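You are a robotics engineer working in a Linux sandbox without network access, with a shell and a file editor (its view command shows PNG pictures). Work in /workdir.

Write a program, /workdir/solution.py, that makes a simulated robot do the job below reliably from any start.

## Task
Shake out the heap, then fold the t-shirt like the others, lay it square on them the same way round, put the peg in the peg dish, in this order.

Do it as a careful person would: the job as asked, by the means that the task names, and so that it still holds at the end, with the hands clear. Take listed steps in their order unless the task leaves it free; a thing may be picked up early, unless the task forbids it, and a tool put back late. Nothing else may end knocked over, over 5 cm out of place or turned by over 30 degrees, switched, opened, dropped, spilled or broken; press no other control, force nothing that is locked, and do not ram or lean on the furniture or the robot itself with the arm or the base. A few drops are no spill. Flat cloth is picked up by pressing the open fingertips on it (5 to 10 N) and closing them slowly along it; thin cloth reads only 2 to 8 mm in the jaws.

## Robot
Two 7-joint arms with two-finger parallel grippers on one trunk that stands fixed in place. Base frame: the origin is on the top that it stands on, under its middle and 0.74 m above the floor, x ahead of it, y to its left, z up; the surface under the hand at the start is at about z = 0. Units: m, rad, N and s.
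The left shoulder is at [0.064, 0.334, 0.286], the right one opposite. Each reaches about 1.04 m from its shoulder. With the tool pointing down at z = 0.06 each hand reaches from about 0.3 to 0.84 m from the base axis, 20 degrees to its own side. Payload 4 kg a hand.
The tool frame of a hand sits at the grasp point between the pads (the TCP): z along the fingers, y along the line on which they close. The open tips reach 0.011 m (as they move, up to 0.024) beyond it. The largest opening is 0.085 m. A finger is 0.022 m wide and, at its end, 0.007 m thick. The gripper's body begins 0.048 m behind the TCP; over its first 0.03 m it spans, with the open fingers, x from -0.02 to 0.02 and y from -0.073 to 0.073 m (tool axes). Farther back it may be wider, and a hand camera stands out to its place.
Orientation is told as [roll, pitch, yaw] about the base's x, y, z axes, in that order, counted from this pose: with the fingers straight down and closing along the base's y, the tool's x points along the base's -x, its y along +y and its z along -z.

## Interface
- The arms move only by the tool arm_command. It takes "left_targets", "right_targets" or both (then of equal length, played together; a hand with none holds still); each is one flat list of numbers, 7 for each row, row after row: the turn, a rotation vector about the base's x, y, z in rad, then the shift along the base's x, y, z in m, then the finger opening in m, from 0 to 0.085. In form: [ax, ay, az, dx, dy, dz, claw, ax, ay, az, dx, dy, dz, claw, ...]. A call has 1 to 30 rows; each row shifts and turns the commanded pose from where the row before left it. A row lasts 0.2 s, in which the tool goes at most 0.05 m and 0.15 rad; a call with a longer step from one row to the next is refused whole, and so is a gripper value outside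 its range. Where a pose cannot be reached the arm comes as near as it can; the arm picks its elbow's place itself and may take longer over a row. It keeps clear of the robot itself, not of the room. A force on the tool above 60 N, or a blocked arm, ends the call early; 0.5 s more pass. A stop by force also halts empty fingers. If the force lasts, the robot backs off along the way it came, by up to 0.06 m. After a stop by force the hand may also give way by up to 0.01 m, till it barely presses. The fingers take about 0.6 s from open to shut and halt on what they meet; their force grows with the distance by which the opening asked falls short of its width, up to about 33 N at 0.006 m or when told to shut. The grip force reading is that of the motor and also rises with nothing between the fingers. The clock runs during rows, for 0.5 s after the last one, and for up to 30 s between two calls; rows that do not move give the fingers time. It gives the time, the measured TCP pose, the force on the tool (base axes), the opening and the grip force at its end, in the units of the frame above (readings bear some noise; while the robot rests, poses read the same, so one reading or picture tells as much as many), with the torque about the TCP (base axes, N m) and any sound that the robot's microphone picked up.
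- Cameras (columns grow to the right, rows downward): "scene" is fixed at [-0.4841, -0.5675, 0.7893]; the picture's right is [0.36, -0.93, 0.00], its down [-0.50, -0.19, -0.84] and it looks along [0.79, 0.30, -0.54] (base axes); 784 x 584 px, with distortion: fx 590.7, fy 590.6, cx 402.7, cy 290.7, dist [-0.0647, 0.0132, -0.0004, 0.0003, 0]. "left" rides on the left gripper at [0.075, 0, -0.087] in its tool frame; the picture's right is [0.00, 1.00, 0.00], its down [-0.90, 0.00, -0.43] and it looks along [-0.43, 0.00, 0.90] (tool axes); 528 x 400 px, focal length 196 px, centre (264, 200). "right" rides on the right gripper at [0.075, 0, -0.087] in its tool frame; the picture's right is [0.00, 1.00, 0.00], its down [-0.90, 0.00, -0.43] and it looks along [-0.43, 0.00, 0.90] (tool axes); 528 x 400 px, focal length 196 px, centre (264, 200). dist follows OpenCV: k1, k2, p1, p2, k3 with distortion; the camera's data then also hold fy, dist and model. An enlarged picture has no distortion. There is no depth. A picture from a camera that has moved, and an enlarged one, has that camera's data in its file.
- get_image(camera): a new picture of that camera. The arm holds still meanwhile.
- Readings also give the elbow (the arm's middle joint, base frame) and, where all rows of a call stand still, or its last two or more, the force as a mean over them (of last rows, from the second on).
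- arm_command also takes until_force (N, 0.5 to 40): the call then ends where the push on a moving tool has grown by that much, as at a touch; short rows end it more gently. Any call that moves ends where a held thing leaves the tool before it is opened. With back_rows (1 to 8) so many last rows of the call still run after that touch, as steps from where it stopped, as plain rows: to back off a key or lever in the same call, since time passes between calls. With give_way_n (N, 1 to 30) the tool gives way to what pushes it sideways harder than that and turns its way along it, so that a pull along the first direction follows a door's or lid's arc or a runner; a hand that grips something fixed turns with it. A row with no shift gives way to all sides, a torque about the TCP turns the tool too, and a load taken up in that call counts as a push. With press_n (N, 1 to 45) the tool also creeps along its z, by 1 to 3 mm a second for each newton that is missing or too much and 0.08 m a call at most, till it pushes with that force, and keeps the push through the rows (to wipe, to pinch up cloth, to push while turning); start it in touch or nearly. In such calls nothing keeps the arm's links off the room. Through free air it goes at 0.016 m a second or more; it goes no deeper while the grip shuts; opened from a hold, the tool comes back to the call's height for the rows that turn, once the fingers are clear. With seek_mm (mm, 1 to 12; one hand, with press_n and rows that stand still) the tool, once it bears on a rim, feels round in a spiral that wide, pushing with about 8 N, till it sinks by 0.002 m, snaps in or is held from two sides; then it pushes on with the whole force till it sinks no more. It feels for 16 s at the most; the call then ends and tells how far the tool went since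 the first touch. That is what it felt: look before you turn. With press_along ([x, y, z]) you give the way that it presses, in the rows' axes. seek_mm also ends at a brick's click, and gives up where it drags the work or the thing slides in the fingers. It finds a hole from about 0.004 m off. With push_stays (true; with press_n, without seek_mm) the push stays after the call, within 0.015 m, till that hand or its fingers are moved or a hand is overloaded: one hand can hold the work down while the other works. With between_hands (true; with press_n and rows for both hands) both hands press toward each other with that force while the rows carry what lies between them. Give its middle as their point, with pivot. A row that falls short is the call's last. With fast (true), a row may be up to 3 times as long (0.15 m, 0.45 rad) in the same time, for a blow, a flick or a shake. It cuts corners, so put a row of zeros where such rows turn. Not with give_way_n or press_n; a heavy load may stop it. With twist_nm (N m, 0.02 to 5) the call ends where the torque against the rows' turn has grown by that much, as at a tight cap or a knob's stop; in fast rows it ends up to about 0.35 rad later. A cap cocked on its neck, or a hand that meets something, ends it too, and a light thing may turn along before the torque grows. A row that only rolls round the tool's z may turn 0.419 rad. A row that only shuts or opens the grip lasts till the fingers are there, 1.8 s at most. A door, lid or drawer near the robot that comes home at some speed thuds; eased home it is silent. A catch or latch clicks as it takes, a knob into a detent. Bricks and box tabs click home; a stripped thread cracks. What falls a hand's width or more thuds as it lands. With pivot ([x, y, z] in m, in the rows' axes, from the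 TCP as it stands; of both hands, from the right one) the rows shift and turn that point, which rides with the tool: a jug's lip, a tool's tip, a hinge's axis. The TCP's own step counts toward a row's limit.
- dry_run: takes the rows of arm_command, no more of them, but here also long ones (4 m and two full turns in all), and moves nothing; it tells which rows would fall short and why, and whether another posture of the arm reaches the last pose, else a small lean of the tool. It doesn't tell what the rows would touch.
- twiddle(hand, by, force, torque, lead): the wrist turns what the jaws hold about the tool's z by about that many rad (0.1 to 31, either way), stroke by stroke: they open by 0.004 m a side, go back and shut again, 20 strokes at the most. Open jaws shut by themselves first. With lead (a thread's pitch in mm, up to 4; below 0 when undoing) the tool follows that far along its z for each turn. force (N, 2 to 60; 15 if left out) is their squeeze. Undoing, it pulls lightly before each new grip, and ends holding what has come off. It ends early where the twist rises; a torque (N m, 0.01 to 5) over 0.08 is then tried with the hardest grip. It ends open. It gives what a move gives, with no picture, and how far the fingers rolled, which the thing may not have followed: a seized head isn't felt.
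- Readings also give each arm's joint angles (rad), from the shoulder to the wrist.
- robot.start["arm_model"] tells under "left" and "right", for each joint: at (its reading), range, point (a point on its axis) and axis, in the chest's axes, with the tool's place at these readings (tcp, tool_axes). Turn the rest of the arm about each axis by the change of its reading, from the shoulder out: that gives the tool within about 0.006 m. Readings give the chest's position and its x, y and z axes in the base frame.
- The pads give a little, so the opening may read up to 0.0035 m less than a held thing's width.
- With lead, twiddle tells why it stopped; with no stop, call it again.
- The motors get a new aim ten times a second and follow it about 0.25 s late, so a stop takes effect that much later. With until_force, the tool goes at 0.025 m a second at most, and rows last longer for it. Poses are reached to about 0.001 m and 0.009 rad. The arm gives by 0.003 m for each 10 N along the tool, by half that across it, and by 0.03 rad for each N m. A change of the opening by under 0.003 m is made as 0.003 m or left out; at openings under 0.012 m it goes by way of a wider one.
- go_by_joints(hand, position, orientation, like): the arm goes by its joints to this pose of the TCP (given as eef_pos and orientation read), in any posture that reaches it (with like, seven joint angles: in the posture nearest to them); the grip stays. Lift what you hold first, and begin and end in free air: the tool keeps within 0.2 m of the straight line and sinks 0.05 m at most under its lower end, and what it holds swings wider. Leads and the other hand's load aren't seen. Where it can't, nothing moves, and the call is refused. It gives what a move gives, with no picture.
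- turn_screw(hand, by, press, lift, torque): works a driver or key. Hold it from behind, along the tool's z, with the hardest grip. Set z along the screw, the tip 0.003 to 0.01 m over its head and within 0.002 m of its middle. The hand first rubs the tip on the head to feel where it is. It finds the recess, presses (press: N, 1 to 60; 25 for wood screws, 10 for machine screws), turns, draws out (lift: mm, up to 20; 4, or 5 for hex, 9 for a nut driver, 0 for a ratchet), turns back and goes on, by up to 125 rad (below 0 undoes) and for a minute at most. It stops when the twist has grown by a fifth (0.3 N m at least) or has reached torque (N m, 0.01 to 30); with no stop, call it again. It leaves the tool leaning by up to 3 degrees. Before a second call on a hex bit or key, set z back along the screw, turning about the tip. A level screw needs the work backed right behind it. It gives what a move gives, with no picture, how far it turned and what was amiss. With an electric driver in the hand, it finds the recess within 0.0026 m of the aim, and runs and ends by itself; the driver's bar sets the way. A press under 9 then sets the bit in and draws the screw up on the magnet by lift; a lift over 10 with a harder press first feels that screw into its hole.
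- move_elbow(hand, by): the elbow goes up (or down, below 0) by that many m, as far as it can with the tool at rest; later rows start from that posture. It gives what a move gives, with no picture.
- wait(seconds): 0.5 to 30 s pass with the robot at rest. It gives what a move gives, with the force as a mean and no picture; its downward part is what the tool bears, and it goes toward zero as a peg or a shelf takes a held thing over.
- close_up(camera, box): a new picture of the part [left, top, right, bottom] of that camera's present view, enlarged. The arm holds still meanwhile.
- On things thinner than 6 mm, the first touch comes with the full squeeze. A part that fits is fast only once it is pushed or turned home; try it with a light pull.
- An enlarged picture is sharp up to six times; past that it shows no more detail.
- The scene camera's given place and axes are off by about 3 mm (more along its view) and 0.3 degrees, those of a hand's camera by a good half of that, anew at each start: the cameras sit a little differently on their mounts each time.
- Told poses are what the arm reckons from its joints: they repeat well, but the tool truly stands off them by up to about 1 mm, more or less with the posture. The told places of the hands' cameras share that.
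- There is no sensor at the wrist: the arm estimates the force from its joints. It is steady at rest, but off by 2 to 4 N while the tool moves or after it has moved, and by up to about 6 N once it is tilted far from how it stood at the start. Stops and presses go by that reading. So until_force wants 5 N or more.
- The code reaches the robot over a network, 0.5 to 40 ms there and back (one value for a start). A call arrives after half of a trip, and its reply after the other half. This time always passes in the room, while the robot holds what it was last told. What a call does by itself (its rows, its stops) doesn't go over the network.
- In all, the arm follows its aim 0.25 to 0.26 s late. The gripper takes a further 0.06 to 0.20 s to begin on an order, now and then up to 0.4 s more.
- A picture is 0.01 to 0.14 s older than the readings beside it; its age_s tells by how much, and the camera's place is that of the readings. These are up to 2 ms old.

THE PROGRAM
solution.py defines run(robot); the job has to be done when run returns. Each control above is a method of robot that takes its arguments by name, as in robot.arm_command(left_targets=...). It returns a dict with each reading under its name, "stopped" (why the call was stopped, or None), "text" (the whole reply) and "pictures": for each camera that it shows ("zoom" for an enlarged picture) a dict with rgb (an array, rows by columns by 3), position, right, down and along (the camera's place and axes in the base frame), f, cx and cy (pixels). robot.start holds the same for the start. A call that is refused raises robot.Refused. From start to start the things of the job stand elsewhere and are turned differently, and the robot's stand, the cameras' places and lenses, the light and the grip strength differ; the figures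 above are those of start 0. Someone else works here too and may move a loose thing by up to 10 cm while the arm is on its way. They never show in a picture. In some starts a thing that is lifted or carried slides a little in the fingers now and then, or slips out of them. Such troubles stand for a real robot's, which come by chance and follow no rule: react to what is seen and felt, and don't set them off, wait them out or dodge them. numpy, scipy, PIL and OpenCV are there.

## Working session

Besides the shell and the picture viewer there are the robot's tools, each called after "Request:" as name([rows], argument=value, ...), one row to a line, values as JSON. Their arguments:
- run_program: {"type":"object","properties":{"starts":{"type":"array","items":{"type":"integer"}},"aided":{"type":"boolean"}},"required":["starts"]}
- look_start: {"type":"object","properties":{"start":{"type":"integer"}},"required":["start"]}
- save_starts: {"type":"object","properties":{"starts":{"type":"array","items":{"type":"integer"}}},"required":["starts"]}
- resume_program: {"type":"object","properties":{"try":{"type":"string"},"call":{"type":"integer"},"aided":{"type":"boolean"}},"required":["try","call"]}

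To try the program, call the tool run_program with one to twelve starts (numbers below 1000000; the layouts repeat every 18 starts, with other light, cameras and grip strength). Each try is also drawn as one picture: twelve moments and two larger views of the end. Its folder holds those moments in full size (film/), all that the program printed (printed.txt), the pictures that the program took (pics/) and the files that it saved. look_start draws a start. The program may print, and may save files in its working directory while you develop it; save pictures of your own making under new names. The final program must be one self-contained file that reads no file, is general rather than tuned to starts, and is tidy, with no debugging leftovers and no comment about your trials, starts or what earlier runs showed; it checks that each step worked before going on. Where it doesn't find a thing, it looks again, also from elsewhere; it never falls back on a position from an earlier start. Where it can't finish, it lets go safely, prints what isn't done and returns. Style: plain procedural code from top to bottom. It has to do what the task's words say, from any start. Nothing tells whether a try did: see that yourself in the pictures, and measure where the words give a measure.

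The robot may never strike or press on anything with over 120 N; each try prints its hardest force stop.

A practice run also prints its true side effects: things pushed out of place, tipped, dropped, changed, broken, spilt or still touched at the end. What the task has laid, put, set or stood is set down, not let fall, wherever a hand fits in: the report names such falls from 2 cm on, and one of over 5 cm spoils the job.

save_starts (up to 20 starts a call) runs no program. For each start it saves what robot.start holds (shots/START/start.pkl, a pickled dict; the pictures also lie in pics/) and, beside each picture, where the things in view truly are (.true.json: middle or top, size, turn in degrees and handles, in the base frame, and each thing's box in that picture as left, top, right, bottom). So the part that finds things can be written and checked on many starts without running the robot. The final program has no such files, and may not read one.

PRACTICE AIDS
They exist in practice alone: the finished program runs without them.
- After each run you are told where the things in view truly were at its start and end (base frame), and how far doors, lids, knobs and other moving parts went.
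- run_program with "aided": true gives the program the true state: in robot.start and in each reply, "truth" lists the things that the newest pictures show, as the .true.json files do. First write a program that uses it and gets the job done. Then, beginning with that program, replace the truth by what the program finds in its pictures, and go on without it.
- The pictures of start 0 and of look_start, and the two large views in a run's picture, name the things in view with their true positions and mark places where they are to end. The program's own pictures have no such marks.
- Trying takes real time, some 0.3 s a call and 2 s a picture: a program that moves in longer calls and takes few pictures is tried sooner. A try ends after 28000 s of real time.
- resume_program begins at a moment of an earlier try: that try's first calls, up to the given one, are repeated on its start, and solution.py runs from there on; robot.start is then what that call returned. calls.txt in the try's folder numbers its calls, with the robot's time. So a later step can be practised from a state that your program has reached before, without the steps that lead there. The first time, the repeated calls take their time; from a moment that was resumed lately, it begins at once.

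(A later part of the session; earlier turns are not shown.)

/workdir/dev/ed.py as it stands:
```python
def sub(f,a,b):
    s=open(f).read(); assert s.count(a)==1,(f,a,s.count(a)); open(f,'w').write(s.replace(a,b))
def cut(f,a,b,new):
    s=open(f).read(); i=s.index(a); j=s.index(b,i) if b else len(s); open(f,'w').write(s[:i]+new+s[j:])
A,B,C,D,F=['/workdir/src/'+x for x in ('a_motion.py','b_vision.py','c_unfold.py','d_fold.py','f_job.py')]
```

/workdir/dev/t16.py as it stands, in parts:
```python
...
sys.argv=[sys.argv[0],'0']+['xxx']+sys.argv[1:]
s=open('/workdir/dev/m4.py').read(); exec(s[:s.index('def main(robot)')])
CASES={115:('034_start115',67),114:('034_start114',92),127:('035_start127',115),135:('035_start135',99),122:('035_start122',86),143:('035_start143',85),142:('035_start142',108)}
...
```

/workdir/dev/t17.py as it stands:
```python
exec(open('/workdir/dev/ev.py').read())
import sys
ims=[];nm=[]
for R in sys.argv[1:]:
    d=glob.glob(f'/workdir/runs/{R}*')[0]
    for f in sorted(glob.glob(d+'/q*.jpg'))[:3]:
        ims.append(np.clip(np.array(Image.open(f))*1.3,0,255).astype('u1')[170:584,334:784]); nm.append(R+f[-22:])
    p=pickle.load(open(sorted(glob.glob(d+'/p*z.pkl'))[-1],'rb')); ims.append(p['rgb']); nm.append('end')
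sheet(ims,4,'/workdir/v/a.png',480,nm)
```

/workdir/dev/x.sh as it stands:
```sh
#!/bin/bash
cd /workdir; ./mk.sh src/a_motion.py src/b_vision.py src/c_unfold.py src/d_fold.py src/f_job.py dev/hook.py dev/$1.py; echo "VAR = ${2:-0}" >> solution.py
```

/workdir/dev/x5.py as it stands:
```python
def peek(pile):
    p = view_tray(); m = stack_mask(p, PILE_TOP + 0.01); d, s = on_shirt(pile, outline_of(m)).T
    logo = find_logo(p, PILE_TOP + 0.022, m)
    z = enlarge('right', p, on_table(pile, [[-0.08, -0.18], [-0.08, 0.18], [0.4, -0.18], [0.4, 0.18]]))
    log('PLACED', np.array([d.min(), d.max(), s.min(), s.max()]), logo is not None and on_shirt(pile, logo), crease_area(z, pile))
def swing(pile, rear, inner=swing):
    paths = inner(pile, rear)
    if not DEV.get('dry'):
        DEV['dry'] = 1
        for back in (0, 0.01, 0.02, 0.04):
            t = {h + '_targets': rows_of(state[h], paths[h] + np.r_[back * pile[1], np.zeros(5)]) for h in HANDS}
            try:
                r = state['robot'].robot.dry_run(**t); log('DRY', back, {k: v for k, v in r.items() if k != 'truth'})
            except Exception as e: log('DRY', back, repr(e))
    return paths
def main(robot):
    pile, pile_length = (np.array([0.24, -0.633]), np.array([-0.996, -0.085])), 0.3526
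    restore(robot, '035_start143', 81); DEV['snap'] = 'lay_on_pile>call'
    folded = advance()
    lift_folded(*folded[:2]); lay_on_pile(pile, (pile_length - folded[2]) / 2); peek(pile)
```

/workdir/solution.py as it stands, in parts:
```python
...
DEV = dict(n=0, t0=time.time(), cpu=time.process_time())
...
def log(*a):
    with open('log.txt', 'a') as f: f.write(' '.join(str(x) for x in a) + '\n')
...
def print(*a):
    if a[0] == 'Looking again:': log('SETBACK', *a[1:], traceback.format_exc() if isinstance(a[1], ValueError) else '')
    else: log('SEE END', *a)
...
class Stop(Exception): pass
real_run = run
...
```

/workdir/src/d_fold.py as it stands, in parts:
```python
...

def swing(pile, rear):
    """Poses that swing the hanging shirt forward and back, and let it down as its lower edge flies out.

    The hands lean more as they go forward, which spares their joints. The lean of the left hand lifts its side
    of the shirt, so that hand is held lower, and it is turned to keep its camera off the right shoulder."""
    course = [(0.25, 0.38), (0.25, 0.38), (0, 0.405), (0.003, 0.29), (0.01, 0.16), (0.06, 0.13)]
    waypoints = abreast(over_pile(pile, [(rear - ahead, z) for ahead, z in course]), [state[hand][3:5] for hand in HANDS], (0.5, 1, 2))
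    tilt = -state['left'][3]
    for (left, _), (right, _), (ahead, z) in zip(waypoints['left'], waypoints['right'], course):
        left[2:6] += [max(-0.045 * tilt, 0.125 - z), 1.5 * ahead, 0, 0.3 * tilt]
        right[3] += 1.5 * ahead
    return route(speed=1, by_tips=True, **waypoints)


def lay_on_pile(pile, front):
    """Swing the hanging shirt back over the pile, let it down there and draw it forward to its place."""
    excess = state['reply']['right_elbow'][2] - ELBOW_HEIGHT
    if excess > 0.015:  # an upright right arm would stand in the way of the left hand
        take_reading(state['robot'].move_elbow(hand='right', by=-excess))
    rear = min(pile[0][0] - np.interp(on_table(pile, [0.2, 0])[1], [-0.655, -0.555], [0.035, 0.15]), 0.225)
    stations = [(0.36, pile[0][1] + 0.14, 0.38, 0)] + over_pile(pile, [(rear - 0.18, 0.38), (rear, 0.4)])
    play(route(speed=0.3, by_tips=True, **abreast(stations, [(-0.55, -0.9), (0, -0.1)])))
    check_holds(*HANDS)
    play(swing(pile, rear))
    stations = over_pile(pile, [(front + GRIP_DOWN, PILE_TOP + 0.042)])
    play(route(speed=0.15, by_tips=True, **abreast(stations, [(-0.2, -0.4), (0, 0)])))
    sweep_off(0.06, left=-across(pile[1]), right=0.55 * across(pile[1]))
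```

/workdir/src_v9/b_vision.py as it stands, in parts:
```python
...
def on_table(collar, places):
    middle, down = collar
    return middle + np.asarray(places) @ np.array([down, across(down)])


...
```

```bash
cd /workdir; sed -i 's/\[(-0.55, -0.9), (0, -0.1)\]/[(-0.75, -0.9), (0, -0.1)]/' src/d_fold.py; python dev/t16.py 115 114 127 122 143 | grep " l "; for n in 8 2 3 0; do python dev/t12.py $n | grep " l "; done; python - <<'EOF'
s=open('/workdir/dev/x5.py').read()
a=s.index('def swing('); b=s.index('def main(')
open('/workdir/dev/x5.py','w').write(s[:a]+s[b:])
EOF
bash dev/x.sh x5
```

```text
115 l [14 15  0 15 11 13 19  7] j67377224 st=0.129 [-0.73 -1.04 -0.02] [-0.27 -1.31  0.21] [-0.74 -0.93  0.21] x=0.134 gap=0.107
114 l [11 13  0 12  9 14 19  9] j16677224 st=0.128 [-0.79 -0.81 -0.04] [-0.34 -1.06  0.21] [-0.8  -0.68  0.21] x=0.149 gap=0.091
127 l [11 11  1 13 11 14 19  6] j16777224 st=0.129 [-0.78 -0.81 -0.01] [-0.35 -1.04  0.24] [-0.8  -0.64  0.24] x=0.142 gap=0.092
122 l [11 10  0  8 10 15 19  4] j11711221 st=0.125 [-0.93 -1.05  0.09] [-0.48 -1.24  0.32] [-0.91 -0.98  0.32] x=0.082 gap=0.101
143 l [12 10  0  9 10 15 18  4] j11711221 st=0.126 [-0.96 -1.    0.19] [-0.54 -1.13  0.37] [-0.94 -0.92  0.38] x=0.054 gap=0.104
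 8 l [ 9  8  1 11  9 14 19  4] j11777224 step=0.129 lean [-0.8 -0.8] [-0.3 -1. ] [-0.8 -0.7] x=0.16
 2 l [11  9  0 10  9 14 19  4] j11771224 step=0.129 lean [-0.7 -1. ] [-0.3 -1.1] [-0.8 -0.8] x=0.14
 3 l [21 34  2 25 17 11 17  7] j67377224 step=0.128 lean [-0.6 -1.2] [-0.  -1.4] [-0.6 -1. ] x=0.16
 0 l [17 23  0 19 13 13 18  6] j67677224 step=0.128 lean [-0.7 -1.1] [-0.2 -1.4] [-0.7 -1. ] x=0.15
```

```bash
cd /workdir; cat > /tmp/e.py <<'EOF'
exec(open('dev/ed.py').read())
sub(D,"    rear = min(pile[0][0] - np.interp(on_table(pile, [0.2, 0])[1], [-0.655, -0.555], [0.035, 0.15]), 0.225)\n",
"    near_shoulder = np.interp(on_table(pile, [0.2, 0])[1], [-0.655, -0.555], [0, 1])\n    rear = min(pile[0][0] - 0.035 - 0.115 * near_shoulder, 0.225)\n")
sub(D,"[(-0.75, -0.9), (0, -0.1)]","[(-0.4 - 0.45 * near_shoulder, -0.9), (0, -0.1)]")
EOF
python /tmp/e.py; python dev/t16.py 115 114 127 143 | grep " l "; for n in 8 3 0; do python dev/t12.py $n | grep " l "; done; bash dev/x.sh x5
```

```text
115 l [13 14  1 13 10 13 18  5] j66677224 st=0.128 [-0.58 -1.    0.01] [-0.13 -1.21  0.16] [-0.57 -0.82  0.16] x=0.132 gap=0.107
114 l [11 14  0 13 10 14 19 10] j16777224 st=0.128 [-0.8  -0.81 -0.04] [-0.35 -1.07  0.21] [-0.81 -0.68  0.22] x=0.149 gap=0.093
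127 l [11 11  1 13 10 14 19  7] j16777224 st=0.129 [-0.78 -0.81 -0.01] [-0.35 -1.04  0.24] [-0.79 -0.65  0.24] x=0.142 gap=0.090
143 l [11 10  0  9 10 13 19  4] j11611221 st=0.126 [-0.84 -0.97  0.24] [-0.43 -1.08  0.34] [-0.82 -0.86  0.34] x=0.052 gap=0.106
 8 l [10  8  1 12  9 15 19  5] j11777224 step=0.126 lean [-0.8 -0.8] [-0.4 -1. ] [-0.9 -0.7] x=0.16
 3 l [21 24  0 19 14 11 17  6] j67377224 step=0.128 lean [-0.4 -1.1] [ 0.1 -1.3] [-0.4 -0.9] x=0.16
 0 l [18 19  0 17 13 12 17  5] j67377224 step=0.128 lean [-0.5 -1. ] [-0.  -1.3] [-0.5 -0.8] x=0.14
```

Request:
resume_program(try="035_start143", call=81, aided=true)

```text
start 143: the program ran to its end; ended at 239 s after 18 calls; force stops 0; side effects: none; picture: runs/037_start143/film.png
truly, at the start (base frame, m): blue work t-shirt middle [0.081, -0.165, 0.041], its own corners (two of the hem, then the upper outer ends) [[0.176, -0.153, 0.009], [0.073, -0.187, 0.001], [0.168, -0.058, 0.008], [0.156, -0.229, 0.001]], the middle of its top edge [-0.025, -0.131, 0.004], 12% lying open; peg middle [0.38, -0.56, 0.009], turned -111.0 degrees; peg dish top [0.41, -0.71, 0.004], turned -15.0 degrees; peg dish middle [0.41, -0.71, 0.015], turned -15.0 degrees; laundry tote middle [0.416, 0.355, 0.423], turned -92.0 degrees
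truly, at the end (base frame, m): blue work t-shirt middle [0.05, -0.658, 0.059], its own corners (two of the hem, then the upper outer ends) [[0.114, -0.578, 0.045], [0.198, -0.702, 0.053], [0.117, -0.646, 0.072], [0.07, -0.686, 0.065]], the middle of its top edge [0.21, -0.64, 0.045], 27% lying open; peg middle [0.38, -0.56, 0.009], turned -111.0 degrees; peg dish top [0.41, -0.71, 0.004], turned -15.0 degrees; laundry tote middle [0.416, 0.355, 0.423], turned -92.0 degrees; folded work t-shirt middle [0.071, -0.648, 0.033], turned -85.0 degrees; folded work t-shirt middle [0.084, -0.64, 0.013], turned -87.0 degrees; shirt tray middle [0.076, -0.646, 0.013], turned -86.0 degrees
```

```bash
cd /workdir; sed -e 's/F=.* w=/w=/' runs/037_start143/log.txt | grep -v "  T {" | cut -c1-220 | tail -24; python dev/t17.py 036 037; cat src/b_vision.py
```

```text
     r [ 0.499 -0.189  0.031] o=[-0.08 -0.71] w=0.0084 f=22.2 q=[ 0.29  1.26 -0.78  1.28  1.1   1.76  0.32]
#88 [147s t=222.1 cpu=0.07] arm_command lift_folded rows=10 stop=None 
     l [ 0.356 -0.323  0.371] o=[ 0.39 -0.31] w=0.0076 f=19.3 q=[ 1.53  0.75  0.73  0.79 -0.29  1.24  1.48] 
     r [ 0.471 -0.491  0.377] o=[0.03 0.05] w=0.0076 f=22.0 q=[-1.09  0.55 -1.24  1.25  0.47  1.65  0.57]
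#89 [165s t=223.6 cpu=0.00] move_elbow lay_on_pile rows=0 stop=None 
     r [ 0.471 -0.49   0.376] o=[0.03 0.04] w=0.0076 f=22.0 q=[-1.12  0.74 -1.61  1.25  0.74  1.79  0.35]
#90 [235s t=227.3 cpu=0.15] arm_command lay_on_pile rows=11 stop=None 
     l [ 0.05  -0.544  0.385] o=[-0.61 -0.73] w=0.0076 f=19.3 q=[ 1.28  1.02 -0.07  0.62 -1.17  0.96  2.1 ] 
     r [ 0.045 -0.743  0.398] o=[ 0.21 -0.24] w=0.0076 f=21.4 q=[-2.58  0.93 -2.14  1.51  0.92  1.74  0.79]
#92 [305s t=230.6 cpu=0.14] arm_command lay_on_pile rows=8 stop=None 
     l [ 0.108 -0.54   0.113] o=[-0.58 -0.69] w=0.0076 f=18.8 q=[ 1.21  1.35 -0.1   0.65 -1.21  0.9   2.31] 
     r [ 0.101 -0.745  0.13 ] o=[ 0.29 -0.04] w=0.0076 f=21.1 q=[-2.45  1.34 -1.76  1.9   1.18  1.4   0.61]
#94 [360s t=232.7 cpu=0.05] arm_command lay_on_pile rows=3 stop=None 
     l [ 0.146 -0.538  0.077] o=[-0.21 -0.62] w=0.0076 f=18.4 q=[ 1.43  1.25  0.28  0.69 -0.92  0.74  2.2 ] 
     r [ 0.157 -0.74   0.086] o=[0.08 0.05] w=0.0076 f=21.1 q=[-2.14  1.29 -1.58  1.84  1.23  1.44  0.41]
#96 [393s t=235.6 cpu=0.07] arm_command lay_on_pile>sweep_off rows=8 stop=None 
     l [ 0.141 -0.477  0.127] o=[-0.52 -0.5 ] w=0.0296 f=0.0 q=[ 1.25  1.21  0.13  0.65 -0.97  1.11  2.21] 
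     r [ 0.162 -0.771  0.134] o=[0.08 0.05] w=0.0296 f=0.0 q=[-2.11  1.23 -1.63  1.68  1.15  1.53  0.51]
#97 [397s t=239.1 cpu=0.08] arm_command peek>view_tray rows=9 stop=None 
     l [0.19  0.06  0.381] o=[-0.43  0.11] w=0.0847 f=0.1 q=[ 1.42  0.25  0.75  1.5  -0.36  1.88  0.47] 
     r [ 0.022 -0.655  0.42 ] o=[ 0.12 -0.05] w=0.0851 f=0.1 q=[-2.68  0.81 -2.14  1.47  0.71  1.93  0.74]
#98 [398s t=0.0 cpu=0.00] get_image peek>view_tray>photograph 
#99 [399s t=0.0 cpu=0.03] close_up peek>enlarge 
PLACED [ 0.006  0.356 -0.147  0.147] [0.185 0.072] 0.000488
# ---------------------------------------------------------------- pictures
# Plans are pictures redrawn as seen from straight above: columns run along x, rows along y.

CELL = 0.002
PLAN_ORIGIN = np.array([-0.25, -1.0])
PLAN_SIZE = (550, 800)
PLAN_X, PLAN_Y = np.meshgrid(*(PLAN_ORIGIN[k] + CELL * np.arange(PLAN_SIZE[k]) for k in (0, 1)))


def camera_matrix(picture):
    right, down, along = (np.array(picture[key]) for key in ('right', 'down', 'along'))
    return np.array([picture['f'] * right + (picture['cx'] - 0.5) * along,
                     picture['f'] * down + (picture['cy'] - 0.5) * along, along])


def project(picture, points):
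    pixels = (np.asarray(points) - picture['position']) @ camera_matrix(picture).T
    return pixels[..., :2] / np.maximum(pixels[..., 2:], 1e-3)


def table_grey(picture):
    pixels = picture['rgb'][::6, ::6].reshape(-1, 3).astype(np.float32)
    greys = pixels[(pixels.min(1) > 50) & (np.ptp(pixels, axis=1) < 0.27 * pixels.max(1))]
    return np.median(greys, axis=0) if len(greys) > 100 else np.full(3, 130, np.float32)


def plan_view(picture, z):
    cells = np.array([[CELL, 0, 0], [0, CELL, 0], np.r_[PLAN_ORIGIN, z] - picture['position']]).T
    warp = camera_matrix(picture) @ cells
    rgb = cv2.GaussianBlur(picture['rgb'] * (130 / picture.get('grey', table_grey(picture))), (0, 0), 0.7)
    rgb = cv2.warpPerspective(rgb, warp, PLAN_SIZE, flags=cv2.INTER_LINEAR | cv2.WARP_INVERSE_MAP)
    rgb[warp[2, 0] * np.arange(PLAN_SIZE[0]) + warp[2, 1] * np.arange(PLAN_SIZE[1])[:, None] + warp[2, 2] < 0.01] = 0
    return rgb


def photograph(hand):
    return state['robot'].get_image(camera=hand)['pictures'][hand]


def enlarge(hand, picture, points):
    """A sharper picture of the part of the view that holds the points of the table."""
    pixels = project(picture, np.c_[points, np.zeros(len(points))])
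    size = np.array(picture['rgb'].shape[1::-1])
    half = size * np.clip(((np.ptp(pixels, axis=0) + 24) / size).max(), 0.18, 1) / 2
    middle = np.clip((pixels.min(0) + pixels.max(0)) / 2, half, size - half)
    box = np.r_[middle - half, middle + half].round().astype(int).tolist()
    return dict(state['robot'].close_up(camera=hand, box=box)['pictures']['zoom'], grey=table_grey(picture))


def colour_mask(rgb, colour):
    red, green, blue = cv2.split(rgb)
    total = red + green + blue + 30
    if colour == 'blue':
        return (blue - red > 0.1 * total) & (blue > green)
    if colour == 'green':
        return (green - red > 0.08 * total) & (green > blue)
    if colour == 'red':
        return (red - green > 0.13 * total) & (green - blue < 0.08 * total)
    return (green - blue > 0.1 * total) & (red > green)


def grown(mask, cells):
    return cv2.dilate(mask.astype(np.uint8), np.ones((2 * cells + 1,) * 2, np.uint8)) > 0


def largest_blob(mask):
    """The largest patch of a mask, with its holes filled."""
    mask = cv2.morphologyEx(mask.astype(np.uint8), cv2.MORPH_OPEN, np.ones((3, 3), np.uint8))
    outlines = cv2.findContours(mask, cv2.RETR_EXTERNAL, cv2.CHAIN_APPROX_NONE)[0]
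    blob = np.zeros_like(mask)
    if outlines:
        cv2.drawContours(blob, [max(outlines, key=cv2.contourArea)], -1, 1, -1)
    return blob > 0


def points_of(mask):
    return np.c_[PLAN_X[mask], PLAN_Y[mask]]


def box_of(points):
    """Middle, long axis, length and width of the smallest rectangle round the points."""
    corners = cv2.boxPoints(cv2.minAreaRect((1000 * points).astype(np.float32))).astype(float) / 1000
    long, short = sorted((corners[1] - corners[0], corners[2] - corners[1]), key=np.linalg.norm, reverse=True)
    return corners.mean(0), unit(long), np.linalg.norm(long), np.linalg.norm(short)


def end_of(cloth, direction, radius=0.045):
    """The middle of the cloth that lies farthest in a direction."""
    return cloth[np.linalg.norm(cloth - cloth[np.argmax(cloth @ direction)], axis=1) < radius].mean(0)


def outline_of(mask):
    """The border of a patch, anticlockwise, with a point every cell's width."""
    border = max(cv2.findContours(mask.astype(np.uint8), cv2.RETR_EXTERNAL, cv2.CHAIN_APPROX_NONE)[0], key=len)
    border = gaussian_filter1d(border[::-1, 0] * CELL + PLAN_ORIGIN, 1.5, axis=0, mode='wrap')
    run = np.r_[0, np.cumsum(np.linalg.norm(np.diff(border, axis=0), axis=1))]
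    return np.stack([np.interp(np.arange(0, run[-1], CELL), run, column) for column in border.T], 1)


def turns_of(border, steps):
    """How much a border turns outward within so many steps either way."""
    before, after = border - np.roll(border, steps, 0), np.roll(border, -steps, 0) - border
    return np.arctan2(before[:, 0] * after[:, 1] - before[:, 1] * after[:, 0], (before * after).sum(1))


def corners_of(border, steps, least):
    turn = turns_of(border, steps)
    return np.flatnonzero((turn > least) & (turn >= maximum_filter1d(turn, 2 * steps + 1, mode='wrap')))


def find_room_corner(picture):
    """Where the green mat of the next bench meets the back wall; the shelf and the side wall are reckoned from it."""
    mat = points_of(largest_blob(colour_mask(plan_view(picture, 0), 'green')))
    if len(mat) < 500:
        return None
    edge = np.percentile(mat[:, 1], 0.5) - 0.005
    return np.array([mat[mat[:, 1] < edge + 0.025, 0].max(), edge])


# ---------------------------------------------------------------- reading the shirt
# Places on the shirt are [down, sideways] from the middle between the two tips of its collar.

SHIRT_LENGTH, COLLAR_HALF, BODY_HALF, SLEEVE_REACH = 0.68, 0.073, 0.238, 0.355
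FOLDED_HALF, FOLDED_LENGTH, PILE_HALF, PILE_TOP = 0.135, 0.36, 0.143, 0.043
SHOULDER_LINE, HEM_LINE, INSET = 0.084, 0.128, 0.014


def on_table(collar, places):
    middle, down = collar
    return middle + np.asarray(places) @ np.array([down, across(down)])


def on_shirt(collar, points):
    middle, down = collar
    return (points - middle) @ np.array([down, across(down)]).T


def find_collar(border):
    """The shallow arc between two sharp tips: its middle and the way down the shirt, or None."""
    best, collar = 1.15, None
    tips, sharp, wide = corners_of(border, 6, 0.5), turns_of(border, 6), turns_of(border, 22)
    for first in tips:
        for last in tips:
            steps = (last - first) % len(border)
            width = np.linalg.norm(border[last] - border[first])
            if not (60 < steps < 100 and width > 0.11):
                continue
            guess = (border[first] + border[last]) / 2, across(unit(border[last] - border[first]))
            down, sideways = on_shirt(guess, np.roll(border, -first, 0)[:steps + 1]).T
            arc = 1 - (2 * sideways / width) ** 2
            depth = down @ arc / (arc @ arc)
            excess = [np.std(down - depth * arc) / 0.005, abs(steps * CELL - 0.154) / 0.02, 1 - depth / 0.014,
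                      (0.95 - sharp[[first, last]].min()) / 0.35, (wide[[first, last]].max() - 1.2) / 0.3]
            misfit = np.linalg.norm(np.maximum(excess, 0))
            if misfit < best:
                best, collar = misfit, guess
    return collar


def find_half_collar(border, expected):
    """The collar, told from one sharp tip with the arc on one side and the straight shoulder on the other; or None.

    Where it is expected at the left end of the cloth, a rougher match will do there."""
    best, collar = 1, None
    sharp, wide = turns_of(border, 6), turns_of(border, 22)
    for tip in corners_of(border, 6, 0.9):
        for side in (1, -1):
            walk = np.roll((border - border[tip])[::side], -tip if side > 0 else tip + 1, 0)
            along = unit(walk[65] - walk[14])
            ahead, inward = (walk @ np.array([along, side * across(along)]).T).T
            near, far = np.arctan2(inward[[-10, -30]], -ahead[[-10, -30]])
            excess = [np.ptp(inward[14:65]) / 0.006, (inward[14] - 0.0065) / 0.006, (near - 0.93) / 0.4,
                      (wide[tip] - 0.9) / 0.55, max(far - near + 0.15, 0) / 0.2, max(1.2 - sharp[tip], 0) / 0.35]
            down = 0.3 * along + 0.954 * side * across(along)
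            likely = expected and side > 0 and down[1] < -0.9 and border[tip, 1] > border[:, 1].max() - 0.05
            misfit = np.linalg.norm(excess) / (1.8 if likely else 1)
            if misfit < best:
                best, collar = misfit, (border[tip] + side * COLLAR_HALF * across(down), down)
    return collar


def seam_depths(picture, lines):
    """For each of a set of lines on the cloth, 1 mm apart, how much darker it is all along than the cloth beside it."""
    blue = cv2.GaussianBlur(picture['rgb'][..., 2].astype(np.float32), (0, 0), 0.6)
    pixels = project(picture, np.dstack([lines, 0 * lines[..., 0] + 0.005])).astype(np.float32)
    levels = np.log(cv2.remap(blue, pixels[..., 0], pixels[..., 1], cv2.INTER_LINEAR) + 1)
    return np.pad((levels[:-12] + levels[12:]) / 2 - levels[6:-6], ((6, 6), (0, 0)))


def shows_neckline(picture, collar):
    """Whether the deep seam of the front neckline is seen on the side nearer the robot."""
    share = np.linspace(0.35, 0.8, 40)
    sideways = -0.088 * share - np.arange(-0.02, 0.0205, 0.001)[:, None]
    curves = [np.dstack([drop * (1 - share ** 2) + 0 * sideways, sideways]) for drop in np.arange(0.08, 0.126, 0.005)]
    return np.percentile([seam_depths(picture, on_table(collar, curve)) for curve in curves], 25, axis=2).max() > 0.003


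def find_flap(picture, mask, tip, shoulder):
    """For a shirt folded from a shoulder to a tip of its hem: the other corner of the hem, if that half lies on top.

    Its side seam then shows as a dark straight line."""
    inner = ~grown(~mask, 4)
    best, corner = 0.037, None
    for angle in heading(shoulder - tip) + np.radians(np.arange(30, 70, 1.5)):
        way = np.array([np.cos(angle), np.sin(angle)])
        corners = tip + np.outer(np.arange(0.335, 0.525, 0.001), way)
        lines = corners[:, None] - np.outer(np.linspace(0.03, 0.25, 45), across(way))
        columns, rows = np.clip((lines - PLAN_ORIGIN) / CELL, 0, np.array(PLAN_SIZE) - 1).astype(int).transpose(2, 0, 1)
        depths = gaussian_filter1d(seam_depths(picture, lines) * inner[rows, columns], 1.5, axis=1)
        depths = np.percentile(maximum_filter1d(depths, 5, axis=0), 25, axis=1)
        if depths.max() > best:
            best, corner = depths.max(), corners[depths.argmax()]
    log('SEE flap', round(best, 3))
    return corner


def inside(border, index):
    """The spot to pinch at a point of the border."""
    edge = np.roll(border, -index, 0)
    return edge[0] + INSET * across(unit(edge[8] - edge[-8]))


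def bare_hem(border, collar, index, flap):
    """A spot on the hem of the upper flap that has nothing of the shirt under it, or None."""
    edge = np.roll(border, -index, 0)[::-1][:300]
    way = unit(edge[0] - flap)
    step = np.argmin(np.abs((edge[:250] - flap) @ way - 0.105))
    crooked = np.ptp((edge[max(step - 60, 0):step + 20] - flap) @ across(way))
    log('SEE bare', on_shirt(collar, edge[step]), on_shirt(collar, flap), round(crooked, 3))
    if on_shirt(collar, np.array([edge[step], flap]))[:, 1].max() < -0.295 and crooked < 0.016:
        return inside(border, index - step)
    return None


def find_hem_corner(border, collar):
    """The corner of the hem on the side nearer the robot, as an index into the border; or None."""
    best, found = 1, None
    for index in corners_of(border, 12, 0.8):
        down, sideways = on_shirt(collar, border[index])
        longer = np.hypot(down, sideways) - np.hypot(SHIRT_LENGTH, BODY_HALF)
        askew = np.arctan2(-sideways, down) - np.arctan2(BODY_HALF, SHIRT_LENGTH)
        misfit = np.hypot((longer + 0.03) / 0.085, (askew - 0.05) / 0.28)
        if misfit < best:
            best, found = misfit, index
    return found


def square_hem(border, collar, index):
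    """Where the line to pinch meets a hem that lies flat and single from its corner, or None."""
    hem = np.roll(border, -index, 0)
    seam = hem[::-1]
    along_hem, along_seam = unit(hem[80] - hem[10]), unit(seam[120] - seam[10])
    crooked = np.abs((hem[10:80] - hem[10]) @ across(along_hem)).max()
    if crooked > 0.012 or abs(along_hem @ along_seam) > 0.22 or along_seam @ collar[1] > -0.97:
        return None
    inward = np.abs((hem[:80] - seam[25:120].mean(0)) @ across(along_seam))
    return hem[np.argmin(np.abs(inward - BODY_HALF + HEM_LINE))] + INSET * along_seam


def along_shoulder(border, collar, side, distance):
    """Just inside the upper edge of a shoulder or sleeve, so far from the tip of the collar."""
    tip = np.argmin(np.linalg.norm(border - on_table(collar, [0, side * COLLAR_HALF]), axis=1))
    return inside(border, tip - side * round(distance / CELL))


def loose_corners(border, cloth):
    """Spots just inside the corners of the cloth; the near and square ones, likely of the hem, come first."""
    found = []
    for index in corners_of(border, 22, 1.0):
        walk = np.roll(border, -index, 0) - border[index]
        crooked = max(np.abs(leg @ across(unit(leg[-1]))).max() for leg in (walk[:95], walk[:-95:-1]))
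        misfit = crooked / 0.02 + abs(unit(walk[95]) @ unit(walk[-95]))
        spot = cloth[np.linalg.norm(cloth - border[index], axis=1) < 0.045].mean(0)
        found.append((min(misfit, 1.6) + 4 * spot[0] + 3 * max(spot[1] - work_middle(), 0), spot))
    return [spot for _, spot in sorted(found, key=lambda entry: entry[0])]


def folded_shape(border, collar):
    """For a shirt with both sides folded in: its axis and length, and how far it is off a neat band."""
    down, sideways = on_shirt(collar, border).T
    length = np.percentile(down[np.abs(sideways) < 0.1], 90)
    edges = [(down > 0.08) & (down < length - 0.04) & (side * sideways > 0) for side in (1, -1)]
    if length < 0.25 or min(edge.sum() for edge in edges) < 40:
        return collar, length, 1
    slope, offset = np.mean([np.polyfit(down[edge], sideways[edge], 1) for edge in edges], 0)
    axis = on_table(collar, [0, offset]), unit(collar[1] + slope * across(collar[1]))
    down, sideways = on_shirt(axis, border).T
    astray = np.abs(sideways) - np.interp(down, [0.33, SHIRT_LENGTH], [PILE_HALF, PILE_HALF - 0.025])
    flaw = max(np.abs(astray[edges[0] | edges[1]]).max(), abs(offset), -down.min())
    return axis, np.median(down[(np.abs(sideways) < 0.11) & (down > 0.15)]), flaw


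def edges_at(axis, border, down):
    """How far sideways the two edges of a folded shirt lie, so far down from its collar."""
    places = on_shirt(axis, border)
    sideways = places[np.abs(places[:, 0] - down) < 0.015, 1]
    return np.array([sideways.min(), sideways.max()])


def stack_mask(picture, z):
    """The patch of cloth on the tray."""
    return largest_blob(colour_mask(plan_view(picture, z), 'blue') & (PLAN_Y < SHOULDER['right'][1] - 0.04))


def find_logo(picture, z, mask):
    logo = points_of(largest_blob(colour_mask(plan_view(picture, z), 'yellow') & grown(mask, 8)))
    return logo.mean(0) if len(logo) > 150 else None


def find_pile(picture):
    """The folded shirts beside the right arm: their axis and length. The logo tells which way they lie."""
    mask = stack_mask(picture, PILE_TOP - 0.008)
    logo = find_logo(picture, PILE_TOP, mask)
    if mask.sum() * CELL ** 2 < 0.06 or logo is None:
        raise Setback('the pile is not in sight')
    state['tray'] = points_of(mask).max(0) + [0.025, 0.028]
    middle, down, length, _ = box_of(points_of(mask))
    down = down * np.sign((logo - middle) @ across(down))
    return (middle - down * length / 2, down), length


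def crease_area(picture, pile):
    """How much of the shirt on the pile lies in the shadow of creases, or of an edge that falls short."""
    places = np.dstack(np.meshgrid(np.arange(0.09, 0.37, 0.001), np.arange(-0.15, 0.15, 0.001)))
    pixels = project(picture, np.dstack([on_table(pile, places), 0 * places[..., 0] + PILE_TOP + 0.017])).astype(np.float32)
    rgb = cv2.remap(picture['rgb'].astype(np.float32), pixels[..., 0], pixels[..., 1], cv2.INTER_LINEAR)
    plain = (~grown(~colour_mask(cv2.GaussianBlur(rgb, (0, 0), 1), 'blue'), 4)).astype(np.float32)
    wide, fine = (cv2.GaussianBlur(np.log(rgb[..., 2] + 1) * plain, (0, 0), blur) / (cv2.GaussianBlur(plain, (0, 0), blur) + 1e-3)
                  for blur in (12, 2.5))
    return ((wide - fine) * plain > 0.07)[35:-35, 35:-40].sum() * 0.001 ** 2


def find_peg_and_dish(picture):
    """The boxes round the red peg and the yellow dish; None for one that is not seen whole."""
    boxes = []
    for colour, z, least, most in (('red', 0.012, 0.06, 0.1), ('yellow', 0.028, 0.11, 0.16)):
        points = points_of(largest_blob(colour_mask(plan_view(picture, z), colour) & (PLAN_Y < work_middle() + 0.1)))
        box = box_of(points) if len(points) > 100 else None
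        boxes.append(box if box and least < box[2] < most else None)
    return boxes


def lies_in(peg, dish):
    ends = on_shirt(dish[:2], on_table(peg[:2], [[-peg[2] / 2, 0], [peg[2] / 2, 0]]))
    return (np.abs(ends) < np.array(dish[2:]) / 2).all()
```

View /workdir/v/a.png

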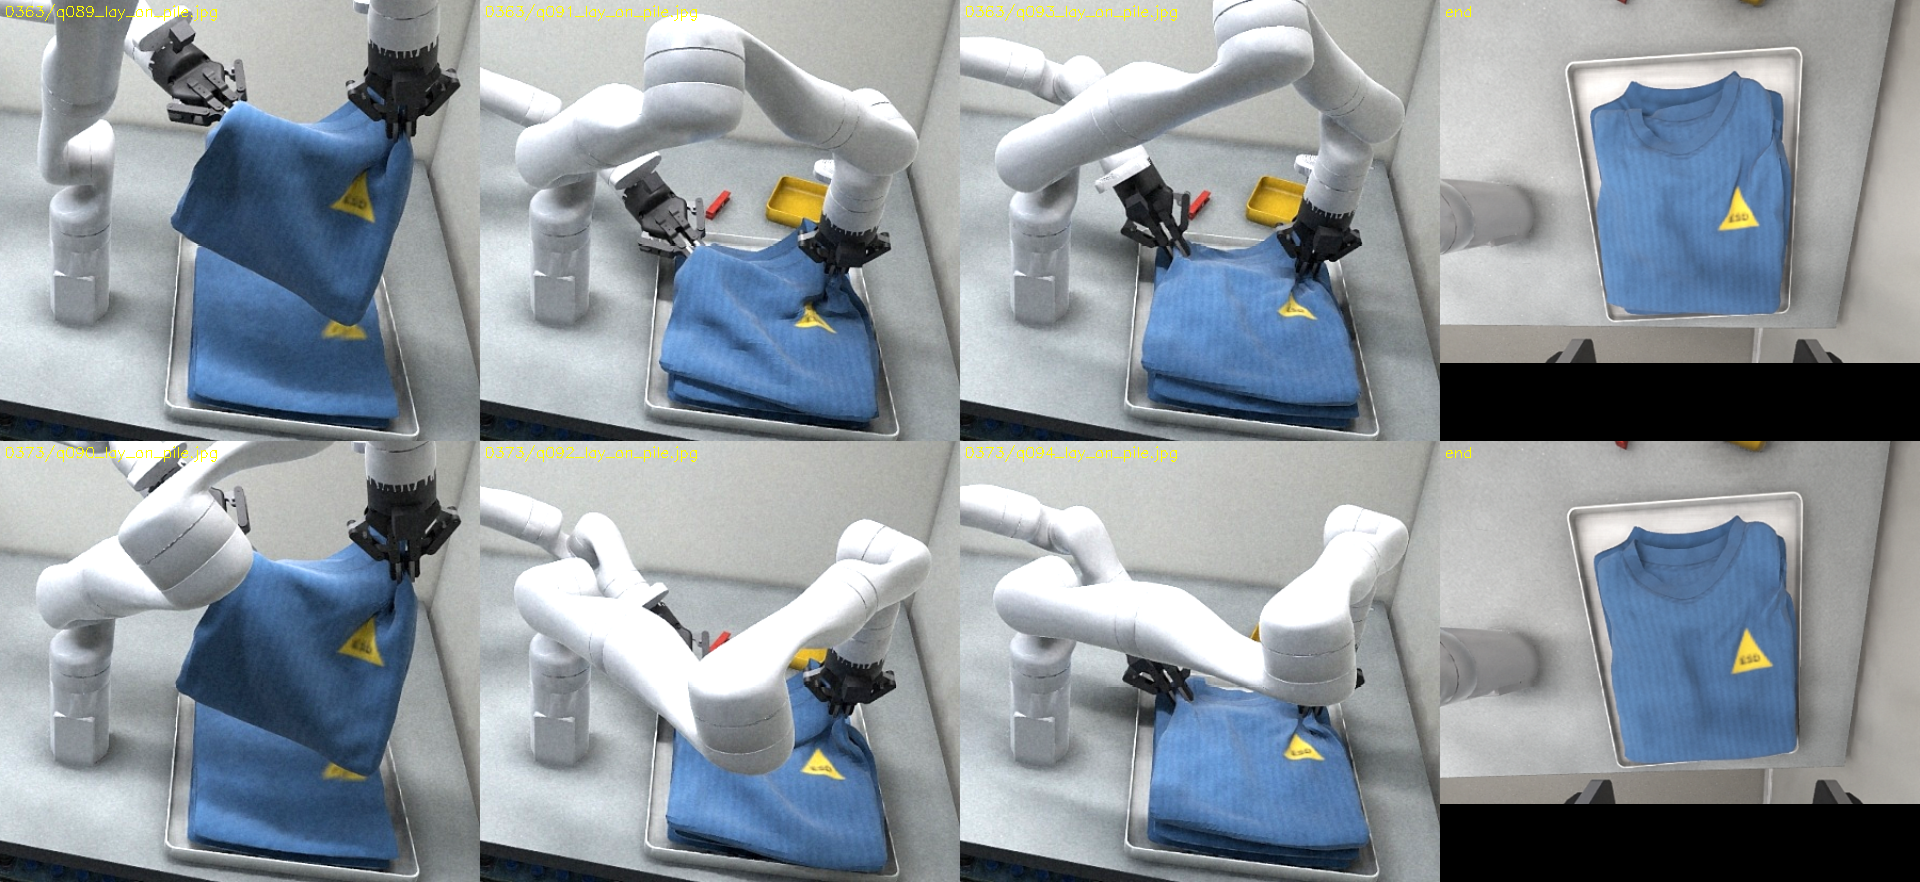

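```bash
cd /workdir; cp -r src src_v10; cat > dev/clean.py <<'EOF'
import re,ast
src=''.join(open(f'/workdir/src/{f}.py').read().strip('\n')+'\n\n\n' for f in ('a_motion','b_vision','c_unfold','d_fold','f_job'))
out=''.join(l for l in src.splitlines(True) if not re.match(r'\s*(log\(|if flaw < 0\.08:)',l)).rstrip('\n')+'\n'
head=open('/workdir/src/head.txt').read()
open('/workdir/final.py','w').write(head+out); t=ast.parse(out)
used={n.id for n in ast.walk(t) if isinstance(n,ast.Name) and isinstance(n.ctx,ast.Load)}
defined={n.name for n in t.body if isinstance(n,ast.FunctionDef)}|{n.id for n in ast.walk(t) if isinstance(n,ast.Name) and isinstance(n.ctx,ast.Store)}
print('unused:',sorted(defined-used),'log' in used,len(out.splitlines()),max(map(len,out.splitlines())))
EOF
cat > src/head.txt <<'EOF'
"""Shake out a heaped t-shirt, fold it, lay it on its pile and put the peg in its dish.

The shirt is passed from hand to hand by its lowest tip and drawn out on the table till it lies flat, front up.
Both sides are then folded under, the band is folded in half and the folded shirt is carried onto the pile.
The shirt is looked at after every step, and what is seen decides the next one.
"""
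EOF
python dev/clean.py
cat > dev/main6.py <<'EOF'
import calendar
def play(paths, inner=play):
    if time.time() > calendar.timegm(time.strptime(time.strftime('%Y-%m-%d ', time.gmtime()) + CUTOFF, '%Y-%m-%d %H:%M')): raise Stop('NOT SQ WALL CLOCK')
    inner(paths)
def main(robot):
    log('CLOCK', time.strftime('%Y-%m-%d %H:%M', time.gmtime()))
    try: real_run(robot)
    except Stop as e: log(str(e))
EOF
bash dev/x.sh main6; echo "CUTOFF = '21:38'" >> solution.py; tail -12 solution.py; python -c "
import time,calendar
print(time.gmtime(), calendar.timegm(time.strptime(time.strftime('%Y-%m-%d ', time.gmtime()) + '21:38', '%Y-%m-%d %H:%M'))-time.time())"; ls -la --time-style=full-iso runs/037_start143 | head -12
```

```text
unused: ['_', 'attempt'] False 1231 135
    try: main(Spy(robot))
    except Exception: log('EXC', traceback.format_exc())
import calendar
def play(paths, inner=play):
    if time.time() > calendar.timegm(time.strptime(time.strftime('%Y-%m-%d ', time.gmtime()) + CUTOFF, '%Y-%m-%d %H:%M')): raise Stop('NOT SQ WALL CLOCK')
    inner(paths)
def main(robot):
    log('CLOCK', time.strftime('%Y-%m-%d %H:%M', time.gmtime()))
    try: real_run(robot)
    except Stop as e: log(str(e))
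VAR = 0
CUTOFF = '21:38'
time.struct_time(tm_year=2026, tm_mon=12, tm_mday=26, tm_hour=19, tm_min=33, tm_sec=25, tm_wday=5, tm_yday=360, tm_isdst=0) 7474.9258325099945
total 4076
drwxr-xr-x   4 agent agent   4096 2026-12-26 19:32:14.448169939 +0000 .
drwxr-xr-x 106 agent agent   4096 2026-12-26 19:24:49.328151164 +0000 ..
-rw-r--r--   1 agent agent   2164 1970-01-01 00:00:00.000000000 +0000 calls.txt
drwxr-xr-x   2 agent agent   4096 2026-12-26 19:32:14.440169939 +0000 film
-rw-r--r--   1 agent agent 995546 1970-01-01 00:00:00.000000000 +0000 film.png
-rw-r--r--   1 agent agent   4854 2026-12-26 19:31:29.060168024 +0000 log.txt
-rw-r--r--   1 agent agent 634843 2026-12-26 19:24:53.079923017 +0000 p083_overview_right.pkl
-rw-r--r--   1 agent agent 634843 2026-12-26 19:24:53.671405560 +0000 p084_look_rightz.pkl
-rw-r--r--   1 agent agent 634843 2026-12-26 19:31:28.512190592 +0000 p098_view_tray_right.pkl
-rw-r--r--   1 agent agent 634843 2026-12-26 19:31:29.055063470 +0000 p099_peek_rightz.pkl
drwxr-xr-x   2 agent agent   4096 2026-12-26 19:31:29.046103614 +0000 pics
```

```bash
cd /workdir; cat > dev/main6.py <<'EOF'
def play(paths, inner=play):
    if time.time() - DEV['t0'] > CUTOFF: raise Stop('NOT SQ WALL CLOCK')
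    inner(paths)
def main(robot):
    log('CLOCK', time.strftime('%Y-%m-%d %H:%M', time.gmtime()))
    try: real_run(robot)
    except Stop as e: log(str(e))
EOF
bash dev/x.sh main6; echo "CUTOFF = 7400" >> solution.py; python -c "import ast;ast.parse(open('/workdir/solution.py').read())"; grep -c truth final.py
```

```text
0
```

Request:
run_program(starts=[145,147,152,154,157,160], aided=false)

```text
start 145: the program ran to its end; ended at 245 s after 101 calls; force stops 0; side effects: none; picture: runs/038_start145/film.png
truly, at the start (base frame, m): blue work t-shirt middle [0.169, -0.035, 0.041], its own corners (two of the hem, then the upper outer ends) [[0.074, -0.047, 0.009], [0.177, -0.013, 0.001], [0.082, -0.142, 0.008], [0.095, 0.029, 0.001]], the middle of its top edge [0.274, -0.069, 0.004], 12% lying open; peg middle [0.437, -0.465, 0.009], turned -126.0 degrees; peg dish top [0.522, -0.579, 0.004], turned -96.0 degrees; peg dish middle [0.522, -0.579, 0.015], turned -96.0 degrees; folded work t-shirt middle [0.165, -0.577, 0.033], turned -91.0 degrees; folded work t-shirt middle [0.18, -0.575, 0.013], turned -92.0 degrees; shirt tray middle [0.171, -0.575, 0.013], turned -91.0 degrees
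truly, at the end (base frame, m): blue work t-shirt middle [0.146, -0.591, 0.058], its own corners (two of the hem, then the upper outer ends) [[0.287, -0.495, 0.049], [0.284, -0.661, 0.05], [0.148, -0.585, 0.048], [0.152, -0.601, 0.067]], the middle of its top edge [0.32, -0.597, 0.045], 29% lying open; peg middle [0.523, -0.582, 0.013], turned 175.0 degrees; peg dish top [0.522, -0.579, 0.004], turned -96.0 degrees; peg dish middle [0.522, -0.579, 0.015], turned -96.0 degrees; folded work t-shirt middle [0.165, -0.577, 0.033], turned -91.0 degrees

start 147: the program ran to its end; ended at 226 s after 97 calls; force stops 0; side effects: none; picture: runs/038_start147/film.png
truly, at the start (base frame, m): blue work t-shirt middle [0.181, -0.165, 0.041], its own corners (two of the hem, then the upper outer ends) [[0.276, -0.153, 0.009], [0.173, -0.187, 0.001], [0.268, -0.058, 0.008], [0.256, -0.229, 0.001]], the middle of its top edge [0.076, -0.131, 0.004], 12% lying open; peg middle [0.474, -0.557, 0.009], turned 62.0 degrees; peg dish top [0.509, -0.672, 0.004], turned -106.0 degrees; laundry tote middle [0.51, 0.355, 0.423], turned -90.0 degrees; folded work t-shirt middle [0.185, -0.677, 0.033], turned -92.0 degrees; peg dish middle [0.509, -0.672, 0.015], turned -106.0 degrees; folded work t-shirt middle [0.2, -0.676, 0.013], turned -93.0 degrees; shirt tray middle [0.191, -0.675, 0.013], turned -92.0 degrees
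truly, at the end (base frame, m): blue work t-shirt middle [0.159, -0.686, 0.056], its own corners (two of the hem, then the upper outer ends) [[0.266, -0.671, 0.045], [0.289, -0.731, 0.05], [0.204, -0.624, 0.052], [0.198, -0.726, 0.056]], the middle of its top edge [0.34, -0.678, 0.045], 28% lying open; peg middle [0.508, -0.676, 0.013], turned -15.0 degrees; peg dish top [0.509, -0.672, 0.004], turned -106.0 degrees; folded work t-shirt middle [0.185, -0.677, 0.033], turned -92.0 degrees; peg dish middle [0.509, -0.672, 0.015], turned -106.0 degrees; laundry tote middle [0.51, 0.355, 0.423], turned -90.0 degrees; folded work t-shirt middle [0.2, -0.676, 0.013], turned -93.0 degrees

start 152: the program ran to its end; ended at 300 s after 112 calls; force stops 0; side effects: none; picture: runs/038_start152/film.png
truly, at the start (base frame, m): blue work t-shirt middle [0.181, -0.065, 0.041], its own corners (two of the hem, then the upper outer ends) [[0.276, -0.053, 0.009], [0.173, -0.087, 0.001], [0.268, 0.042, 0.008], [0.256, -0.129, 0.001]], the middle of its top edge [0.076, -0.031, 0.004], 12% lying open; peg middle [0.44, -0.496, 0.009], turned 38.0 degrees; peg dish top [0.493, -0.633, 0.004], turned -104.0 degrees; folded work t-shirt middle [0.173, -0.568, 0.033], turned -86.0 degrees; peg dish middle [0.493, -0.633, 0.015], turned -104.0 degrees; folded work t-shirt middle [0.186, -0.56, 0.013], turned -88.0 degrees; shirt tray middle [0.178, -0.565, 0.013], turned -87.0 degrees
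truly, at the end (base frame, m): blue work t-shirt middle [0.159, -0.581, 0.057], its own corners (two of the hem, then the upper outer ends) [[0.277, -0.52, 0.045], [0.303, -0.61, 0.049], [0.181, -0.527, 0.052], [0.196, -0.634, 0.071]], the middle of its top edge [0.311, -0.56, 0.045], 26% lying open; peg middle [0.495, -0.635, 0.013], turned -13.0 degrees; peg dish top [0.493, -0.633, 0.004], turned -104.0 degrees; peg dish middle [0.493, -0.633, 0.015], turned -104.0 degrees; folded work t-shirt middle [0.173, -0.568, 0.033], turned -86.0 degrees

start 154: the program ran to its end; ended at 581 s after 220 calls; force stops 0; side effects: none; picture: runs/038_start154/film.png
truly, at the start (base frame, m): blue work t-shirt middle [0.081, -0.165, 0.041], its own corners (two of the hem, then the upper outer ends) [[0.176, -0.153, 0.009], [0.073, -0.187, 0.001], [0.168, -0.058, 0.008], [0.156, -0.229, 0.001]], the middle of its top edge [-0.025, -0.131, 0.004], 12% lying open; peg middle [0.393, -0.562, 0.009], turned 100.0 degrees; peg dish top [0.378, -0.672, 0.004], turned 91.0 degrees; peg dish middle [0.378, -0.672, 0.015], turned 91.0 degrees; laundry tote middle [0.423, 0.354, 0.423], turned -94.0 degrees
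truly, at the end (base frame, m): blue work t-shirt middle [0.047, -0.671, 0.058], its own corners (two of the hem, then the upper outer ends) [[0.174, -0.561, 0.053], [0.192, -0.716, 0.052], [0.101, -0.665, 0.053], [0.055, -0.686, 0.062]], the middle of its top edge [0.222, -0.668, 0.045], 27% lying open; peg middle [0.378, -0.674, 0.013], turned 3.0 degrees; peg dish top [0.378, -0.672, 0.004], turned 91.0 degrees; laundry tote middle [0.431, 0.356, 0.423], turned -93.0 degrees; peg dish middle [0.378, -0.672, 0.015], turned 91.0 degrees; folded work t-shirt middle [0.067, -0.655, 0.033], turned -88.0 degrees

start 157: the program ran to its end; ended at 603 s after 236 calls; force stops 0; side effects: none; picture: runs/038_start157/film.png
truly, at the start (base frame, m): blue work t-shirt middle [0.181, -0.115, 0.041], its own corners (two of the hem, then the upper outer ends) [[0.276, -0.103, 0.009], [0.173, -0.137, 0.001], [0.268, -0.008, 0.008], [0.256, -0.179, 0.001]], the middle of its top edge [0.076, -0.081, 0.004], 12% lying open; peg middle [0.498, -0.503, 0.009], turned -140.0 degrees; peg dish top [0.526, -0.667, 0.004], turned -92.0 degrees; folded work t-shirt middle [0.174, -0.602, 0.033], turned -87.0 degrees; peg dish middle [0.526, -0.667, 0.015], turned -92.0 degrees; folded work t-shirt middle [0.187, -0.596, 0.013], turned -89.0 degrees; shirt tray middle [0.179, -0.6, 0.013], turned -88.0 degrees; laundry tote middle [0.51, 0.405, 0.423], turned -90.0 degrees
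truly, at the end (base frame, m): blue work t-shirt middle [0.154, -0.608, 0.056], its own corners (two of the hem, then the upper outer ends) [[0.277, -0.559, 0.045], [0.294, -0.659, 0.049], [0.188, -0.566, 0.048], [0.187, -0.64, 0.059]], the middle of its top edge [0.332, -0.581, 0.045], 29% lying open; peg middle [0.527, -0.669, 0.013], turned 178.0 degrees; peg dish top [0.526, -0.667, 0.004], turned -92.0 degrees; laundry tote middle [0.51, 0.405, 0.423], turned -90.0 degrees; folded work t-shirt middle [0.177, -0.598, 0.033], turned -87.0 degrees; peg dish middle [0.526, -0.667, 0.015], turned -92.0 degrees

start 160: the program ran to its end; ended at 37 s after 25 calls; force stops 0; side effects: none; picture: runs/038_start160/film.png
truly, at the start (base frame, m): blue work t-shirt middle [0.081, -0.165, 0.041], its own corners (two of the hem, then the upper outer ends) [[0.176, -0.153, 0.009], [0.073, -0.187, 0.001], [0.168, -0.058, 0.008], [0.156, -0.229, 0.001]], the middle of its top edge [-0.024, -0.131, 0.004], 12% lying open; peg middle [0.361, -0.555, 0.009], turned -79.0 degrees; peg dish top [0.409, -0.684, 0.004], turned -151.0 degrees; laundry tote middle [0.405, 0.356, 0.423], turned -91.0 degrees; peg dish middle [0.409, -0.684, 0.015], turned -151.0 degrees
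truly, at the end (base frame, m): blue work t-shirt middle [0.081, -0.165, 0.041], its own corners (two of the hem, then the upper outer ends) [[0.176, -0.153, 0.009], [0.073, -0.187, 0.001], [0.168, -0.058, 0.008], [0.156, -0.229, 0.001]], the middle of its top edge [-0.024, -0.131, 0.004], 12% lying open; peg middle [0.356, -0.506, 0.009], turned -64.0 degrees; peg dish top [0.409, -0.684, 0.004], turned -151.0 degrees; laundry tote middle [0.405, 0.356, 0.423], turned -91.0 degrees; peg dish middle [0.409, -0.684, 0.015], turned -151.0 degrees
```

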